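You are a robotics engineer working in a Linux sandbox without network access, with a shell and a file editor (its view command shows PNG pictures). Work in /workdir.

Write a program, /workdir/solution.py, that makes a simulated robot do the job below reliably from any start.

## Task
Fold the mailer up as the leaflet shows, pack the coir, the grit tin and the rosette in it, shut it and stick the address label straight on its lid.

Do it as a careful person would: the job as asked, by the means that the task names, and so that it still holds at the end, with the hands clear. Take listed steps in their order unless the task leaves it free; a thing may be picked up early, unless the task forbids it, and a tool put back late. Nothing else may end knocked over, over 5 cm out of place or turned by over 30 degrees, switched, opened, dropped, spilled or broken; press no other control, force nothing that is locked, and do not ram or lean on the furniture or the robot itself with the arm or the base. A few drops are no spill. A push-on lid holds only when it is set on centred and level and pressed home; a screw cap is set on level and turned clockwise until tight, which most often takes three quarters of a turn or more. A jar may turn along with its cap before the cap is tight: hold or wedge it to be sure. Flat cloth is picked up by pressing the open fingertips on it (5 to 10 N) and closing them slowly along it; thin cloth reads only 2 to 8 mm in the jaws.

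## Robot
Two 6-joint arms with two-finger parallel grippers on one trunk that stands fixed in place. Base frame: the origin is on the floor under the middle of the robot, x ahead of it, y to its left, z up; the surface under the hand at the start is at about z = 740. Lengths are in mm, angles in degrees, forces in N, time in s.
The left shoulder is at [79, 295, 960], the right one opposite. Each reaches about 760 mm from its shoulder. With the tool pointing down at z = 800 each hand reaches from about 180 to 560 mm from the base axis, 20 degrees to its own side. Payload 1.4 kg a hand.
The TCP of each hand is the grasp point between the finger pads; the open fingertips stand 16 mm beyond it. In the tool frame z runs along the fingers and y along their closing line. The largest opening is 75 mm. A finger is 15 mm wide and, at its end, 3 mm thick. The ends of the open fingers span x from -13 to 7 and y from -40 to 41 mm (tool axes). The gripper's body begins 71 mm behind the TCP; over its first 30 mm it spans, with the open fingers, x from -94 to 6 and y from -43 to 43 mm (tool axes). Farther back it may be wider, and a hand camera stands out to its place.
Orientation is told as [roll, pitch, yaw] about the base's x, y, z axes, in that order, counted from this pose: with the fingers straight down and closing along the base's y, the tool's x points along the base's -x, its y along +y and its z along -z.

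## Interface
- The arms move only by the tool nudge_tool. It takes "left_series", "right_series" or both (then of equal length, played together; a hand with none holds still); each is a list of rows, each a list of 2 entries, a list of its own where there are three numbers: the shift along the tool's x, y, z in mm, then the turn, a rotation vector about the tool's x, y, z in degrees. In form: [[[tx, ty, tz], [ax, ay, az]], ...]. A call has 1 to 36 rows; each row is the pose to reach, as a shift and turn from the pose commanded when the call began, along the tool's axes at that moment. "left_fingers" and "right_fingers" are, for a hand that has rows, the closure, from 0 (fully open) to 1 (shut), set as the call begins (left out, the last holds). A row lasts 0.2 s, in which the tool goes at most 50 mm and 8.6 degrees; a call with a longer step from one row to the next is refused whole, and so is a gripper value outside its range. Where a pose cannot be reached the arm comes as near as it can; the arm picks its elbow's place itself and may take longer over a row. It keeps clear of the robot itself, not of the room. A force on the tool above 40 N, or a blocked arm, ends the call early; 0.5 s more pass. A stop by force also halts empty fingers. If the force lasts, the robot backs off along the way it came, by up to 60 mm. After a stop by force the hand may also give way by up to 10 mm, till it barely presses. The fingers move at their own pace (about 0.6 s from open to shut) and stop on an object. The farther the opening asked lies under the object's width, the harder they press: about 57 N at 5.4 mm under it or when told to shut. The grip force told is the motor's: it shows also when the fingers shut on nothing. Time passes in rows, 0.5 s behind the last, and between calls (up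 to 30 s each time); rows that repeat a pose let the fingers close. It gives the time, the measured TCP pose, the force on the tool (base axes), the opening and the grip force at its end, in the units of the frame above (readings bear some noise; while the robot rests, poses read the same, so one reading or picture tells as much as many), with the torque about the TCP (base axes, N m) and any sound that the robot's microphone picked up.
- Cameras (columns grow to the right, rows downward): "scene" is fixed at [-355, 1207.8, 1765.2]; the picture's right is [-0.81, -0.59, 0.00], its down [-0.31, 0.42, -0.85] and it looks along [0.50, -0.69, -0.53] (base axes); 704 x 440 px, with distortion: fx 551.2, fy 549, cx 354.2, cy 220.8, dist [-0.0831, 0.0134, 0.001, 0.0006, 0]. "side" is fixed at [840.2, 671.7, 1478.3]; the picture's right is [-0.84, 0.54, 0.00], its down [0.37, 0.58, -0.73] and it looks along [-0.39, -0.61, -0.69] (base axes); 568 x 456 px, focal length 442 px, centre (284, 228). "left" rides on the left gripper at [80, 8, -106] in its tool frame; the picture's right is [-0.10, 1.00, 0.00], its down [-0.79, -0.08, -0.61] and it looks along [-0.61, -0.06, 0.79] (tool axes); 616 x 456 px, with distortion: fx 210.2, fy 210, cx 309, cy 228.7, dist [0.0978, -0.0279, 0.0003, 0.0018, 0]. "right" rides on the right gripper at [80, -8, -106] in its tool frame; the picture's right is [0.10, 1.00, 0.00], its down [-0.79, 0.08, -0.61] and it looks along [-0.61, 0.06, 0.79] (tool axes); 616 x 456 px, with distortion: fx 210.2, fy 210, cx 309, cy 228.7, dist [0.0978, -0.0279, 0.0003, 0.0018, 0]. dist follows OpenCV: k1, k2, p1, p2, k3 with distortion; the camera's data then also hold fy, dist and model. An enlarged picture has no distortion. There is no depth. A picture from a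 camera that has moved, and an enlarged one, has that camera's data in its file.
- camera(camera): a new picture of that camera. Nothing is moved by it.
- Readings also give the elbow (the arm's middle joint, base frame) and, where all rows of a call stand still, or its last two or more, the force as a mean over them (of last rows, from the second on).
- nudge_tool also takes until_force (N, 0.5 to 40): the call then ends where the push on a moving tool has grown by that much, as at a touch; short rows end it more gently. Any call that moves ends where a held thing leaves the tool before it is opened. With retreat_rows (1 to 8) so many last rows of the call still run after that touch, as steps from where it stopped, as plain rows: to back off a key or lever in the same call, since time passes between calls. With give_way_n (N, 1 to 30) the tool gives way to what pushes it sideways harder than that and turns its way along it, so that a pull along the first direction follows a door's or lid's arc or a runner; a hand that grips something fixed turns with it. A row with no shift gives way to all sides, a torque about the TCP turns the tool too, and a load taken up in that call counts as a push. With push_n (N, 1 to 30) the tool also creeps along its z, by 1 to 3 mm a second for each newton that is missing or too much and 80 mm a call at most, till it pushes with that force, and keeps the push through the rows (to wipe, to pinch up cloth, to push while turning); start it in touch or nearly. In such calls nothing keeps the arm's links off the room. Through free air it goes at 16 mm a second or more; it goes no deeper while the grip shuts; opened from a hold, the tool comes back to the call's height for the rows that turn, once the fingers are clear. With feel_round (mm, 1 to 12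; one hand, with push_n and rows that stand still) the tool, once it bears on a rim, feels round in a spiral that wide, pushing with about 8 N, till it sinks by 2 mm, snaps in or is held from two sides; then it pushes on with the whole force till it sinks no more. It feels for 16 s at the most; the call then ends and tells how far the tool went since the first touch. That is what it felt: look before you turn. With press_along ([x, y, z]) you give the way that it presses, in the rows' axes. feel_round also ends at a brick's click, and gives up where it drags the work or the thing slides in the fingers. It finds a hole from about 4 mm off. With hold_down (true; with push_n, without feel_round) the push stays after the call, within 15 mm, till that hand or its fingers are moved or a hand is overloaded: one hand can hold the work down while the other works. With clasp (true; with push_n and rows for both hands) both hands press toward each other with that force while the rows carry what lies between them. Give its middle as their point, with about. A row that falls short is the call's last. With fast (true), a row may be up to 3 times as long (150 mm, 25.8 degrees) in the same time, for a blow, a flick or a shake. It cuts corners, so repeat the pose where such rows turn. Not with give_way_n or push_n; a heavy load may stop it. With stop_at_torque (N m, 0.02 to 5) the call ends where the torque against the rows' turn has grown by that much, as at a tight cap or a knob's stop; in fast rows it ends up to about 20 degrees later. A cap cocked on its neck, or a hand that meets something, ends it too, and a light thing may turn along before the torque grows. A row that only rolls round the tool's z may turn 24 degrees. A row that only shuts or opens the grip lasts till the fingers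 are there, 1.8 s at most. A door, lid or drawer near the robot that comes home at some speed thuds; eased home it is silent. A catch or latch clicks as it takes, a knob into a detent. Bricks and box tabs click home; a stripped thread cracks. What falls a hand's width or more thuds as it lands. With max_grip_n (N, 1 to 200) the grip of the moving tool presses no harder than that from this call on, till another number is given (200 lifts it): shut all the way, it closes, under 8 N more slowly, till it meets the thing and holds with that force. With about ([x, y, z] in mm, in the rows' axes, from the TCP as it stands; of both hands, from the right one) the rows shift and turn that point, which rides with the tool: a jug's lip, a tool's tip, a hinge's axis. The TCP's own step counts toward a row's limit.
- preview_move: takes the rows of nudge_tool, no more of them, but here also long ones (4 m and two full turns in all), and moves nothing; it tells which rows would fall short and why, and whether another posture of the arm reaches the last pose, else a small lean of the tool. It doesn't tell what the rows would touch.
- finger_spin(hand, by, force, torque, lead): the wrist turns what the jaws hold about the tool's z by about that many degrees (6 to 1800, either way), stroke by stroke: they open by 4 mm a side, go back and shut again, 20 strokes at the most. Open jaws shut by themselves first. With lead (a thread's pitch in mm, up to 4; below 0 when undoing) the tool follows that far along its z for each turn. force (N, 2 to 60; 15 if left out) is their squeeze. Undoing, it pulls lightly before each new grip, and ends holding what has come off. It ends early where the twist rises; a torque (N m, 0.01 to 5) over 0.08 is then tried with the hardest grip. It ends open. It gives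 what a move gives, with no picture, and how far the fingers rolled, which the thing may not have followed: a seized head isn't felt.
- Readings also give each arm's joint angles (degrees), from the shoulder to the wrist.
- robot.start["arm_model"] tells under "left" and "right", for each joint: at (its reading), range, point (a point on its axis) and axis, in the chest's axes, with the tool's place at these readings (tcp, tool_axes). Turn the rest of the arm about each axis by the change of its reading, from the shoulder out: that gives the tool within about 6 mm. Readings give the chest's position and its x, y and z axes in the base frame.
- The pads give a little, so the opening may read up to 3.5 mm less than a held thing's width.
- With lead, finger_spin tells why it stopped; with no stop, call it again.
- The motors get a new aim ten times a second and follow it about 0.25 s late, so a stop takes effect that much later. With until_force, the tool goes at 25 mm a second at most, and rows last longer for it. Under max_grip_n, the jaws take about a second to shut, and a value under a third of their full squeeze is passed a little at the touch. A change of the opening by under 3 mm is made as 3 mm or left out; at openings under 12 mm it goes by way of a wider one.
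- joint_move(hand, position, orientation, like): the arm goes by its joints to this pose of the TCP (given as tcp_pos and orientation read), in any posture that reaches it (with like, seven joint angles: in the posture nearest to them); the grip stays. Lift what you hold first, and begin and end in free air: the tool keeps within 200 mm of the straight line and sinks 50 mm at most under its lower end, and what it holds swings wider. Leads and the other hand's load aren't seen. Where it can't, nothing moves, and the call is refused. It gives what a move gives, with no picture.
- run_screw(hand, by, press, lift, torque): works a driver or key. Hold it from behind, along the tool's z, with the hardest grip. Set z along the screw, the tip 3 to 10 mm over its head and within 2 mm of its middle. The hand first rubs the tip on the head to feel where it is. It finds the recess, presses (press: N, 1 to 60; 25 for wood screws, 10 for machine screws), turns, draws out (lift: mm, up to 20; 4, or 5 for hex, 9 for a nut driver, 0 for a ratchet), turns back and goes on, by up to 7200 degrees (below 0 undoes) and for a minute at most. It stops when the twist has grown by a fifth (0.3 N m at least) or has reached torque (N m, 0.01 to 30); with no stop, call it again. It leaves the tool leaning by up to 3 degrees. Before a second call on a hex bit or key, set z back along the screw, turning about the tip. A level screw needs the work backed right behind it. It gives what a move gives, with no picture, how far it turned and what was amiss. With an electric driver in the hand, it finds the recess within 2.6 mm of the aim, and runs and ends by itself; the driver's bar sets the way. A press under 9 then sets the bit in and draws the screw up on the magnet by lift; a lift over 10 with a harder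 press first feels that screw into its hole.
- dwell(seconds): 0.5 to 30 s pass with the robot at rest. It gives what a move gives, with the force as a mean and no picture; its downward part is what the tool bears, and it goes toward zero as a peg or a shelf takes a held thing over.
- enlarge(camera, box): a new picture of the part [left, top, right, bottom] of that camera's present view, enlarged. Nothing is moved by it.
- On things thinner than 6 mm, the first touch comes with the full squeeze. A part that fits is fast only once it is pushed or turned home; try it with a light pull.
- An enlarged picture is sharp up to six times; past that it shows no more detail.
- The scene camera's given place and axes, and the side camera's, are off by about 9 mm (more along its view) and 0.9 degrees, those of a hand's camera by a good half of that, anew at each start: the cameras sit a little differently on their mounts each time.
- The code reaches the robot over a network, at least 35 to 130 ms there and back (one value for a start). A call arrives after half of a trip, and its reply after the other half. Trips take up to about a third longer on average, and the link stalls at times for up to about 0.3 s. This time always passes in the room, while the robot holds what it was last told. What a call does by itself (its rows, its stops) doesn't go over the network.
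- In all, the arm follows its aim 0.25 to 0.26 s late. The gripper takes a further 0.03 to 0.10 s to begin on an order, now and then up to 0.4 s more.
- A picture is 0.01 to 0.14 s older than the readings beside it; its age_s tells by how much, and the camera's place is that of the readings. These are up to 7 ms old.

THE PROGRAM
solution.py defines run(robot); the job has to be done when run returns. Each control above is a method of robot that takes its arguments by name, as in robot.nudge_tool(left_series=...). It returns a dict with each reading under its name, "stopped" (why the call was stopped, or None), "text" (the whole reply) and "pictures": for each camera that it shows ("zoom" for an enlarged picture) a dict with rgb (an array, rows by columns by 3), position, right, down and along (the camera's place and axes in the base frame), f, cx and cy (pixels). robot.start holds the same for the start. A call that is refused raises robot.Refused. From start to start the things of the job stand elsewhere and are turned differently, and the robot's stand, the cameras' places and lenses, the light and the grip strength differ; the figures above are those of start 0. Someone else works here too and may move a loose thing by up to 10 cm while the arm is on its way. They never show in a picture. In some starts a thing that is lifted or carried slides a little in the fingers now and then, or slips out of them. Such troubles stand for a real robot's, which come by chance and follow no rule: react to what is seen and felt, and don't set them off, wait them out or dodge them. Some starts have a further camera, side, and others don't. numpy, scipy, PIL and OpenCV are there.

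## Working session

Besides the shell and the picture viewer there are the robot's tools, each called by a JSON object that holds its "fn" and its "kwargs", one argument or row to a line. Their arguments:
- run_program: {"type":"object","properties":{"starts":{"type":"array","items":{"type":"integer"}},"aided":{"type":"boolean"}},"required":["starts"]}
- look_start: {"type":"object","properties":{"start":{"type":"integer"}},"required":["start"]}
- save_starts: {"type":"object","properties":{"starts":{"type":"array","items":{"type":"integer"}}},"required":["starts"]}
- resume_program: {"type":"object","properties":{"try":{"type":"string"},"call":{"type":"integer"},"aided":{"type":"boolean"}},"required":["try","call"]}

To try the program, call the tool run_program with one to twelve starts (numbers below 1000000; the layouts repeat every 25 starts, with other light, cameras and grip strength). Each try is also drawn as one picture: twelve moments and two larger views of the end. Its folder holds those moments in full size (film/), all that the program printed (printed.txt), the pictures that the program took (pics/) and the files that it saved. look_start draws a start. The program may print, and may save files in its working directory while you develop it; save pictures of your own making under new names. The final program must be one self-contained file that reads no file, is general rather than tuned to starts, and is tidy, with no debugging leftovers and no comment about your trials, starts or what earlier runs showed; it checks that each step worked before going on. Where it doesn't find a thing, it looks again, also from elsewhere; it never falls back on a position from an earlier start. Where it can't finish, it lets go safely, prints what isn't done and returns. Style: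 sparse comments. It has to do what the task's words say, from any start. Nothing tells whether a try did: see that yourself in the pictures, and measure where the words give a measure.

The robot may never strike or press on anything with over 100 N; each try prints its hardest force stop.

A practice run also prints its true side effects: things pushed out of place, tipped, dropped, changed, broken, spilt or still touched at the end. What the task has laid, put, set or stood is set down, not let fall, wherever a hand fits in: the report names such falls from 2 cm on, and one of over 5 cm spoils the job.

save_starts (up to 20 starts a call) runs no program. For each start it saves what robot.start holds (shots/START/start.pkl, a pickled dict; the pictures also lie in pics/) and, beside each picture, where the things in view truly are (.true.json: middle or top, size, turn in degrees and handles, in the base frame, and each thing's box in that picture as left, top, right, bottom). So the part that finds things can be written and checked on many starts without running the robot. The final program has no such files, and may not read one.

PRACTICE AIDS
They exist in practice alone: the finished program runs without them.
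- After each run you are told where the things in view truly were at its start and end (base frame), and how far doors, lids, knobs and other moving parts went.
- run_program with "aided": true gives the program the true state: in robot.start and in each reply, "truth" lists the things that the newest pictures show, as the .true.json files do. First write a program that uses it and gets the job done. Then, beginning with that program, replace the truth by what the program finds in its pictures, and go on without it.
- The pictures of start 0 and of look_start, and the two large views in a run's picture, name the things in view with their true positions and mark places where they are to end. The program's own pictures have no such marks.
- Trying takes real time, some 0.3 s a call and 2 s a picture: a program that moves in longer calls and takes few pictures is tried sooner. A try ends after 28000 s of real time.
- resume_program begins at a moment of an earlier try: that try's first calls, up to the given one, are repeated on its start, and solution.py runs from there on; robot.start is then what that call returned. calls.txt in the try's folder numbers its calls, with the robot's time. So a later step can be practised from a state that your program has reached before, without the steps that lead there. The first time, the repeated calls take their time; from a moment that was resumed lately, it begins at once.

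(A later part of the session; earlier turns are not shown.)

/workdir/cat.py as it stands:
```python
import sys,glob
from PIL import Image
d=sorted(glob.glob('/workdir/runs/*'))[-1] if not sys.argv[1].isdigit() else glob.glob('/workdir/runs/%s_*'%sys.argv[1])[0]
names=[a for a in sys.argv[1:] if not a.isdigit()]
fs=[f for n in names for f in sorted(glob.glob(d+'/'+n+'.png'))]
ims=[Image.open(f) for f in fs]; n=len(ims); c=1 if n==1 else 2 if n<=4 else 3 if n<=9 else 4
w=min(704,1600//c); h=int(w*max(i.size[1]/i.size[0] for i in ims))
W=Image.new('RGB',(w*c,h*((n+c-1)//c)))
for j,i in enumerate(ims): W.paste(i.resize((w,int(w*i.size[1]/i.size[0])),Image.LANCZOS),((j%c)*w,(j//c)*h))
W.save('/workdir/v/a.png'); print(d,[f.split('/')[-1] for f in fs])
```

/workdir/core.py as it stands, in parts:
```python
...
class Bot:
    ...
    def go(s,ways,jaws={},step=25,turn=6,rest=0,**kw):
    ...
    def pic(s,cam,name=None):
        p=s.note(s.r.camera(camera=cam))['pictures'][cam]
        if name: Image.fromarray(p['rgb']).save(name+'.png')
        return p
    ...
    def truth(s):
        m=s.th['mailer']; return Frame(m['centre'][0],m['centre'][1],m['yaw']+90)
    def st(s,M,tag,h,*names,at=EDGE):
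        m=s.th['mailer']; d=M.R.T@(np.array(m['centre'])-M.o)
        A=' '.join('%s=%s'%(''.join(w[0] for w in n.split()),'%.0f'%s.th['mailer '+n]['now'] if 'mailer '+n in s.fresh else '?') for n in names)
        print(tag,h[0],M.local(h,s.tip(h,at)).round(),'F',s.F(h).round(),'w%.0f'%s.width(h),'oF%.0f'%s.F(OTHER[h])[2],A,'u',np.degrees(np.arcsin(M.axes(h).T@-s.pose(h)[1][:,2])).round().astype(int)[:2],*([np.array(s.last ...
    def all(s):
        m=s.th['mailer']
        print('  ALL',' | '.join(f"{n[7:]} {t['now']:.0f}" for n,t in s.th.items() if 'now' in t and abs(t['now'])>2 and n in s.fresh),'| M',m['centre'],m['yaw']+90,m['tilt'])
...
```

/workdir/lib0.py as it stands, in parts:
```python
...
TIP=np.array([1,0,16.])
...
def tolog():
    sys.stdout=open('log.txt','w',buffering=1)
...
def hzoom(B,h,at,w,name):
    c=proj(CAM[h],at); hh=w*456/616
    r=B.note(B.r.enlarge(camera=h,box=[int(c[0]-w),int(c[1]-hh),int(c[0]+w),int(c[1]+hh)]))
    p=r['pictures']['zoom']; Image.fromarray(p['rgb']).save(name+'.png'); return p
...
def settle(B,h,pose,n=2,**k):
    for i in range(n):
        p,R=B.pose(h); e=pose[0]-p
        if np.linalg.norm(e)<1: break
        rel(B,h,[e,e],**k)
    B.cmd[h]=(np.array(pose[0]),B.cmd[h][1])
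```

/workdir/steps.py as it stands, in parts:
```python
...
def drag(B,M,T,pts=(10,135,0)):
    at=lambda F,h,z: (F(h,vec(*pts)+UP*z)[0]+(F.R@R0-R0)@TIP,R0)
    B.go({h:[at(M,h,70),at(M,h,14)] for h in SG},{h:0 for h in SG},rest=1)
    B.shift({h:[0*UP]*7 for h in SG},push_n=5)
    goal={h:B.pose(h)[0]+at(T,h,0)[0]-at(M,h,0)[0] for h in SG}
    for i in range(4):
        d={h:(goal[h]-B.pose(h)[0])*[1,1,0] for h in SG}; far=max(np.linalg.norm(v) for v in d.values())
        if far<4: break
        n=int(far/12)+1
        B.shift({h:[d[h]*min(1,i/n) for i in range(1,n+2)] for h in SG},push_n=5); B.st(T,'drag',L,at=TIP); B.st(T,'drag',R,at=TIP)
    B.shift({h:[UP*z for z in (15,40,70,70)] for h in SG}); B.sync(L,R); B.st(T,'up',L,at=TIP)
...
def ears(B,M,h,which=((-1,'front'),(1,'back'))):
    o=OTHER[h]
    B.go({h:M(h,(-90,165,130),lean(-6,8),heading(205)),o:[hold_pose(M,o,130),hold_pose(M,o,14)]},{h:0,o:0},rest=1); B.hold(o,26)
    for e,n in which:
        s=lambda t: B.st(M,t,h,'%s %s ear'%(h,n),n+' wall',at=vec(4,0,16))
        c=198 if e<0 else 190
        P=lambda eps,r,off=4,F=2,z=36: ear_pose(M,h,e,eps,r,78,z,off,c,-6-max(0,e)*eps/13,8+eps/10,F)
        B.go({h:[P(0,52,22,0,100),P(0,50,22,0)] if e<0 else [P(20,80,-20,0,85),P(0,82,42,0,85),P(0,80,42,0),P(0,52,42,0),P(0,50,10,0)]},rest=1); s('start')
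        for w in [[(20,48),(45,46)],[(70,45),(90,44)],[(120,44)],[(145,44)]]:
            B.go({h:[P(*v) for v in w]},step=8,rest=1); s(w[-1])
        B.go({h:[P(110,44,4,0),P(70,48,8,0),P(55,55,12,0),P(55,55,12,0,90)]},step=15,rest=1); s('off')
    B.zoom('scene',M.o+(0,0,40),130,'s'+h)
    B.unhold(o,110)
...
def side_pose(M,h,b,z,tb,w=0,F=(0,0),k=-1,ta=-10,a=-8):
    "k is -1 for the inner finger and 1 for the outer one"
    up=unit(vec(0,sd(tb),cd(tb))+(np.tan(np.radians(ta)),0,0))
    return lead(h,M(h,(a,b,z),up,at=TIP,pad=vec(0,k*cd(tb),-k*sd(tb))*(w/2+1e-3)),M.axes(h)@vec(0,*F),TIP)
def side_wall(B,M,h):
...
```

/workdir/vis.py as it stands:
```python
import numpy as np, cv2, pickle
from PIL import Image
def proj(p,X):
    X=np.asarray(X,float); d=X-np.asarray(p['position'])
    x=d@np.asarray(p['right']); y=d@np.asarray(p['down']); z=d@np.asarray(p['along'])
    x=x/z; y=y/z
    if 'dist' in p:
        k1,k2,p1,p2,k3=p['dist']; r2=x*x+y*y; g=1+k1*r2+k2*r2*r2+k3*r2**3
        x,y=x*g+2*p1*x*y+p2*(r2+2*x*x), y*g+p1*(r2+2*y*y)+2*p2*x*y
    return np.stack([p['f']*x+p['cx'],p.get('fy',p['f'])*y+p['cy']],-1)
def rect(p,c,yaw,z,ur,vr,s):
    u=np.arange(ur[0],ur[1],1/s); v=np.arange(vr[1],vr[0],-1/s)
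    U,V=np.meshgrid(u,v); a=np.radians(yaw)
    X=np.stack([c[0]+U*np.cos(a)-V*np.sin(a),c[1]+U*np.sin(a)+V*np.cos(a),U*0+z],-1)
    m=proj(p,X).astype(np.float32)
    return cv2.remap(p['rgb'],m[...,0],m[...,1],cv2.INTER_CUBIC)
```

```bash
cd /workdir; ./lg; python3 cat.py 's?' 2>/dev/null
```

```text
  ALL back wall 73 | front wall 75 | right front ear -6 | left front ear -6 | M [392.0, 13.0, 741.0] 0.0 0
drag l [ -2. 127.   1.] F [ 4. -6.  7.] w0 oF2  u [0 4] M -2 -28 1 r2 t0
drag r [ -0. 139.   5.] F [-7. -4.  2.] w0 oF7  u [0 0] M -2 -28 1 r2 t0
drag l [ -2. 143.   1.] F [-2. -5.  8.] w0 oF9  u [1 5] M -2 -21 1 r2 t0
drag r [ -1. 139.   2.] F [-5. -3.  9.] w0 oF8  u [0 0] M -2 -21 1 r2 t0
up l [  1. 160.  64.] F [ 1. -0. -3.] w0 oF-4  u [0 0] M -2 -21 2 r2 t0
down l [-34. 225.   2.] F [-2. -0. 10.] w75 oF-2 low=-0 lwt=0 liw=0 u [-5  4] M 0 0 2 r0 t0
slid l [-35. 212.   1.] F [-4.  5.  6.] w75 oF-2 low=-0 lwt=0 liw=0 u [-5  2] M 0 0 2 r0 t0
eased l [-35. 213.   1.] F [-1.  0.  8.] w75 oF-2 low=-0 lwt=0 liw=0 u [-5  2] M 0 0 2 r0 t0
pressed l [-36. 214.  -0.] F [-2.  0. 22.] w75 oF-2 low=-0 lwt=0 liw=0 u [-5  2] M 0 0 2 r0 t0
 -0.11 0.21 0.75shut l [-36. 212.  -1.] F [-1.  9. 24.] w74 oF-1 low=-0 lwt=1 liw=0 u [-4  1] M -1 0 2 r0 t0
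roll l [-35. 209.  25.] F [ 1. -6. 28.] w71 oF-1 low=-0 lwt=5 liw=37 u [ -6 -38] M -3 -1 2 r-1 t0
open l [-35. 211.  26.] F [ 3. -7. 29.] w74 oF-2 low=-0 lwt=1 liw=12 u [ -6 -38] M -3 -1 2 r-1 t0
off l [-32. 219.  43.] F [ 4. -3. -3.] w75 oF-2 low=0 lwt=0 liw=12 u [ -6 -35] M -3 1 1 r-1 t0
down r [-34. 225.   3.] F [-2. -1. 11.] w75 oF-3 row=0 rwt=-0 riw=0 u [-5  5] M 0 0 1 r0 t0
slid r [-36. 211.   2.] F [-3. -5.  6.] w75 oF-2 row=0 rwt=-0 riw=0 u [-5  3] M 1 3 1 r-1 t0
eased r [-36. 212.   2.] F [ 2. -0.  8.] w75 oF-2 row=0 rwt=-0 riw=0 u [-5  3] M 1 3 1 r-1 t0
pressed r [-37. 212.  -0.] F [-0. -1. 23.] w75 oF-2 row=-0 rwt=-0 riw=0 u [-5  3] M 1 3 2 r-1 t0
 -0.06 0.27 0.93shut r [-37. 207.  -0.] F [ 0. -6. 24.] w64 oF-2 row=-0 rwt=-1 riw=1 u [-4  2] M 1 2 2 r-1 t0
roll r [-39. 204.  17.] F [ 0.  5. 26.] w64 oF-2 row=-0 rwt=0 riw=38 u [ -4 -35] M -10 2 2 r3 t0
open r [-38. 208.  19.] F [ 1.  5. 24.] w74 oF-2 row=-1 rwt=-5 riw=5 u [ -5 -37] M -10 1 2 r3 t0
off r [-36. 219.  38.] F [ 4.  4. -2.] w75 oF-1 row=0 rwt=-2 riw=11 u [ -5 -35] M -10 -4 2 r3 t0
106 244.9 s nudge_tool
```

```bash
cd /workdir; python3 - <<'E'
s=open('steps.py').read()
s=s.replace("""for w in [[(20,48),(45,46)],[(70,45),(90,44)],[(120,44)],[(145,44)]]:
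            B.go({h:[P(*v) for v in w]},step=8,rest=1); s(w[-1])""","""B.go({h:[P(*v) for v in [(20,48),(45,46),(70,45),(90,44),(120,44),(150,44)]]},step=8,rest=1); s('in')""").replace(",rest=1); s('start')",",rest=1)")
open('steps.py','w').write(s)
E
cat > solution.py <<'E'
import sys; sys.path.insert(0,'/workdir')
from steps import *
def run(robot):
    tolog(); B=Bot(robot); B.pic('scene'); M=B.truth(); B.all()
    try:
        B.go({h:M(h,(-30,200,130)) for h in SG})
        for h in (R,L): ears(B,B.truth(),h)
        B.all(); print('CALL',B.last['time_s'])
        side_wall(B,B.truth(),L)
    except SystemExit as e: print(e)
E
```

```text
(no output)
```

{"fn": "resume_program", "kwargs": {
  "try": "069_start15",
  "call": 106,
  "aided": true
}}

```text
start 15: the program ran to its end; ended at 328 s after 33 calls; force stops 0; side effects: parcel is still touched; picture: runs/070_start15/film.png
truly, at the start (base frame, mm): mailer middle [368.0, 19.0, 741.0], turned -91.0 degrees; coir middle [482.0, 425.0, 760.0], turned -83.0 degrees; mailer inside top [372.0, 19.0, 743.0], turned -91.0 degrees; grit tin middle [398.0, 415.0, 760.0], turned -83.0 degrees; rosette middle [315.0, 407.0, 766.0], turned -83.0 degrees; address label middle [375.0, -320.0, 815.0], turned -100.0 degrees; mailer right front ear middle [269.0, -109.0, 741.0], turned to -0.0 degrees (shut 90.0, open 0.0); mailer front wall middle [269.0, 20.0, 741.0], turned to 0.0 degrees (shut 90.0, open 0.0); mailer right outer wall middle [366.0, -119.0, 741.0], turned to 0.0 degrees (shut 90.0, open 0.0); mailer right wall top middle [365.0, -157.0, 741.0], turned to 0.0 degrees (shut 90.0, open 0.0); mailer right inner wall middle [365.0, -194.0, 741.0], turned to 0.0 degrees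 (shut 90.0, open 0.0); mailer left front ear middle [272.0, 149.0, 741.0], turned to -0.0 degrees (shut 90.0, open 0.0); mailer right back ear middle [463.0, -111.0, 741.0], turned to 0.0 degrees (shut 90.0, open 0.0); mailer back wall middle [466.0, 18.0, 741.0], turned to -0.0 degrees (shut 90.0, open 0.0); mailer left outer wall middle [369.0, 157.0, 741.0], turned to 0.0 degrees (shut 90.0, open 0.0); goods board middle [398.0, 415.0, 744.0], turned -83.0 degrees
truly, at the end (base frame, mm): mailer middle [379.0, 38.0, 741.0], turned -86.0 degrees; coir middle [482.0, 425.0, 760.0], turned -83.0 degrees; mailer inside top [383.0, 38.0, 743.0], turned -86.0 degrees; grit tin middle [398.0, 415.0, 760.0], turned -83.0 degrees; rosette middle [315.0, 407.0, 766.0], turned -83.0 degrees; address label middle [375.0, -320.0, 815.0], turned -100.0 degrees; mailer left inner wall middle [365.0, 249.0, 750.0], turned to 14.2 degrees (shut 90.0, open 0.0); mailer right front ear middle [331.0, -75.0, 784.0], turned to 71.8 degrees (shut 90.0, open 0.0); mailer front wall middle [299.0, 32.0, 772.0], turned to 61.9 degrees (shut 90.0, open 0.0); mailer left wall top middle [368.0, 213.0, 742.0], turned to 0.7 degrees (shut 90.0, open 0.0); mailer right outer wall middle [388.0, -100.0, 742.0], turned to 0.1 degrees (shut 90.0, open 0.0); mailer right back ear middle [440.0, -69.0, 783.0], turned to 69.8 degrees (shut 90.0, open 0.0); mailer back wall middle [458.0, 43.0, 773.0], turned to 64.5 degrees (shut 90.0, open 0.0); mailer left outer wall middle [370.0, 175.0, 742.0], turned to 0.0 degrees (shut 90.0, open 0.0); mailer right wall top middle [391.0, -138.0, 742.0], turned to -1.3 degrees (shut 90.0, open 0.0); mailer left front ear middle [317.0, 141.0, 784.0],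 turned to 74.4 degrees (shut 90.0, open 0.0)
truly, parts that move: mailer right front ear turns from 90 (shut) to 0 (open) degrees: -0 at the start, -6.1 to 141.2 on the way, 71.8 at the end; mailer front wall turns from 90 (shut) to 0 (open) degrees: 0 at the start, 0 to 75.2 on the way, 61.9 at the end; mailer right outer wall turns from 90 (shut) to 0 (open) degrees: 0 at the start, -0.9 to 0.1 on the way, 0.1 at the end; mailer right wall top turns from 90 (shut) to 0 (open) degrees: 0 at the start, -4.6 to 0.1 on the way, -1.3 at the end; mailer right inner wall turns from 90 (shut) to 0 (open) degrees: 0 at the start, 0 to 37.9 on the way, 10.7 at the end; mailer left front ear turns from 90 (shut) to 0 (open) degrees: -0 at the start, -6.1 to 145.9 on the way, 74.4 at the end; mailer right back ear turns from 90 (shut) to 0 (open) degrees: 0 at the start, -1.1 to 137.3 on the way, 69.8 at the end; mailer back wall turns from 90 (shut) to 0 (open) degrees: -0 at the start, -0 to 75.6 on the way, 64.5 at the end
```

```bash
cd /workdir; ./lg; python3 cat.py 's?' 2>/dev/null
```

```text
  ALL left inner wall 12 | right inner wall 11 | right front ear -6 | left front ear -6 | M [377.0, 39.0, 742.0] 4.0 0
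in r [-49.  67.  37.] F [ 6.  1. -3.] w0 oF26 rfe=141 fw=65 u [-5 22] M 0 0 1 r0 t0
off r [-44. 142.  91.] F [ 3.  0. -3.] w0 oF26 rfe=72 fw=65 u [-6 14] M 0 0 1 r0 t0
in r [47. 67. 38.] F [-6. -5.  2.] w0 oF25 rbe=137 bw=67 u [-15  21] M -0 -1 1 r0 t0
off r [ 47. 139.  89.] F [-1.  2. -4.] w0 oF25 rbe=70 bw=67 u [-9 14] M -0 -1 1 r0 t0
in l [-53.  67.  37.] F [ 4.  1. -2.] w0 oF29 lfe=146 fw=62 u [-6 21] M 0 0 1 r0 t0
off l [-47. 142.  94.] F [ 1.  1. -4.] w0 oF29 lfe=74 fw=62 u [-6 13] M 0 0 1 r0 t0
in l [45. 70. 38.] F [-5.  2.  3.] w0 oF29 lbe=132 bw=64 u [-16  20] M 0 0 1 r0 t0
off l [ 42. 142.  92.] F [-1.  0. -4.] w0 oF29 lbe=67 bw=64 u [-10  13] M 0 0 1 r0 t0
  ALL left inner wall 12 | right front ear 72 | left front ear 74 | left back ear 67 | right back ear 70 | back wall 64 | M [379.0, 38.0, 741.0] 4.0 0
CALL 315.0
near l [-14. 268.  14.] F [ 0. -0.  2.] w0 oF25 low=0 lwt=0 liw=12 lfe=? lbe=? fw=62 bw=64 u [-10  24] M 0 0 1 r0 t0
(242, 3) l [-17. 245.   7.] F [ 2.  7. -2.] w0 oF26 low=0 lwt=-0 liw=11 lfe=? lbe=? fw=62 bw=64 u [-9 23] M 0 0 1 r0 t0
(235, 38) l [-13. 231.  44.] F [ 1.  1. -4.] w0 oF25 low=0 lwt=1 liw=14 lfe=74 lbe=? fw=62 bw=64 u [-10  24] M 0 0 1 r0 t0
FAILED left outer wall
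139 327.8 s nudge_tool
```

```bash
cd /workdir; tail -8 runs/070_start15/calls.txt; cat > solution.py <<'E'
import sys; sys.path.insert(0,'/workdir')
from steps import *
from lib0 import hzoom
def run(robot):
    tolog(); B=Bot(robot); B.pic('scene'); M=B.truth(); h=L
    s=lambda t: B.st(M,t,h,h+' outer wall',h+' wall top',h+' inner wall',at=TIP)
    S=lambda *a,**k: side_pose(M,h,*a,**k)
    B.go({h:S(264,8,26)}); B.settle({h:S(264,4,26)}); s('set')
    for i,v in enumerate([(242,3,26,0,(-3,0)),(241,10,26,0,(-3,1)),(240,17,26,0,(-3,1)),(238,24,26,0,(-3,1)),(236,31,26,0,(-3,1)),(235,38,26,0,(-3,1))]):
        B.go({h:S(*v)},step=8,rest=1); s(v[:2]); hzoom(B,h,(0,0,16),60,'s%d'%i)
E
```

```text
132 312.8 s enlarge
133 315.0 s nudge_tool
134 319.9 s nudge_tool
135 321.5 s nudge_tool
136 322.7 s nudge_tool
137 324.2 s nudge_tool
138 325.8 s nudge_tool
139 327.8 s nudge_tool
```

{"fn": "resume_program", "kwargs": {
  "try": "070_start15",
  "call": 137,
  "aided": true
}}

```text
start 15: the program ran to its end; ended at 336 s after 16 calls; force stops 0; side effects: parcel is still touched; parcel left inner is still touched; picture: runs/071_start15/film.png
truly, at the start (base frame, mm): mailer middle [368.0, 19.0, 741.0], turned -91.0 degrees; coir middle [482.0, 425.0, 760.0], turned -83.0 degrees; mailer inside top [372.0, 19.0, 743.0], turned -91.0 degrees; grit tin middle [398.0, 415.0, 760.0], turned -83.0 degrees; rosette middle [315.0, 407.0, 766.0], turned -83.0 degrees; address label middle [375.0, -320.0, 815.0], turned -100.0 degrees; mailer right front ear middle [269.0, -109.0, 741.0], turned to -0.0 degrees (shut 90.0, open 0.0); mailer front wall middle [269.0, 20.0, 741.0], turned to 0.0 degrees (shut 90.0, open 0.0); mailer right outer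 wall middle [366.0, -119.0, 741.0], turned to 0.0 degrees (shut 90.0, open 0.0); mailer right wall top middle [365.0, -157.0, 741.0], turned to 0.0 degrees (shut 90.0, open 0.0); mailer right inner wall middle [365.0, -194.0, 741.0], turned to 0.0 degrees (shut 90.0, open 0.0); mailer left front ear middle [272.0, 149.0, 741.0], turned to -0.0 degrees (shut 90.0, open 0.0); mailer right back ear middle [463.0, -111.0, 741.0], turned to 0.0 degrees (shut 90.0, open 0.0); mailer back wall middle [466.0, 18.0, 741.0], turned to -0.0 degrees (shut 90.0, open 0.0); mailer left outer wall middle [369.0, 157.0, 741.0], turned to 0.0 degrees (shut 90.0, open 0.0); goods board middle [398.0, 415.0, 744.0], turned -83.0 degrees
truly, at the end (base frame, mm): mailer middle [379.0, 38.0, 741.0], turned -86.0 degrees; coir middle [482.0, 425.0, 760.0], turned -83.0 degrees; mailer inside top [383.0, 38.0, 743.0], turned -86.0 degrees; grit tin middle [398.0, 415.0, 760.0], turned -83.0 degrees; rosette middle [315.0, 407.0, 766.0], turned -83.0 degrees; address label middle [375.0, -320.0, 815.0], turned -100.0 degrees; mailer left inner wall middle [366.0, 244.0, 769.0], turned to 23.2 degrees (shut 90.0, open 0.0); mailer right front ear middle [331.0, -75.0, 784.0], turned to 71.8 degrees (shut 90.0, open 0.0); mailer front wall middle [299.0, 32.0, 772.0], turned to 61.9 degrees (shut 90.0, open 0.0); mailer left wall top middle [368.0, 213.0, 749.0], turned to 6.0 degrees (shut 90.0, open 0.0); mailer right outer wall middle [388.0, -100.0, 742.0], turned to 0.1 degrees (shut 90.0, open 0.0); mailer right back ear middle [440.0, -69.0, 783.0], turned to 69.7 degrees (shut 90.0, open 0.0); mailer left outer wall middle [370.0, 175.0, 745.0], turned to 5.7 degrees (shut 90.0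, open 0.0); mailer back wall middle [458.0, 43.0, 773.0], turned to 64.5 degrees (shut 90.0, open 0.0); mailer right wall top middle [391.0, -138.0, 742.0], turned to -1.3 degrees (shut 90.0, open 0.0); mailer left front ear middle [317.0, 141.0, 784.0], turned to 74.4 degrees (shut 90.0, open 0.0)
truly, parts that move: mailer right front ear turns from 90 (shut) to 0 (open) degrees: -0 at the start, -6.1 to 141.2 on the way, 71.8 at the end; mailer front wall turns from 90 (shut) to 0 (open) degrees: 0 at the start, 0 to 74.4 on the way, 61.9 at the end; mailer right outer wall turns from 90 (shut) to 0 (open) degrees: 0 at the start, 0 to 0.1 on the way, 0.1 at the end; mailer right wall top turns from 90 (shut) to 0 (open) degrees: 0 at the start, -1.5 to 0 on the way, -1.3 at the end; mailer right inner wall turns from 90 (shut) to 0 (open) degrees: 0 at the start, 0 to 10.7 on the way, 10.7 at the end; mailer left front ear turns from 90 (shut) to 0 (open) degrees: -0 at the start, -6.1 to 145.9 on the way, 74.4 at the end; mailer right back ear turns from 90 (shut) to 0 (open) degrees: 0 at the start, -1.1 to 137.3 on the way, 69.7 at the end; mailer back wall turns from 90 (shut) to 0 (open) degrees: -0 at the start, -0 to 75.6 on the way, 64.5 at the end
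```

```bash
cd /workdir; ./lg; python3 cat.py 's?' 2>/dev/null
```

```text
set l [ -7. 264.   4.] F [1. 0. 2.] w0 oF25 low=0 lwt=0 liw=12 u [-10  25] M 0 0 1 r0 t0
(242, 3) l [-11. 241.   3.] F [ 4.  6. -2.] w0 oF25 low=0 lwt=-0 liw=12 u [-9 24] M 0 0 1 r0 t0
(241, 10) l [-11. 239.   8.] F [-0.  5. -3.] w0 oF24 low=-0 lwt=1 liw=16 u [-10  24] M 0 0 1 r0 t0
(240, 17) l [-11. 238.  16.] F [-2.  2. -3.] w0 oF26 low=0 lwt=3 liw=19 u [-10  24] M 0 0 1 r0 t0
(238, 24) l [-11. 235.  22.] F [-1.  4. -4.] w0 oF25 low=1 lwt=4 liw=21 u [-10  24] M 0 0 1 r0 t0
(236, 31) l [-10. 233.  30.] F [-2.  2. -4.] w0 oF24 low=3 lwt=6 liw=23 u [-10  24] M 0 0 1 r0 t0
(235, 38) l [-10. 231.  37.] F [-1.  2. -4.] w0 oF25 low=6 lwt=6 liw=23 u [-10  25] M 0 0 1 r0 t0
153 335.8 s enlarge
/workdir/runs/071_start15 ['s0.png', 's1.png', 's2.png', 's3.png', 's4.png', 's5.png']
```

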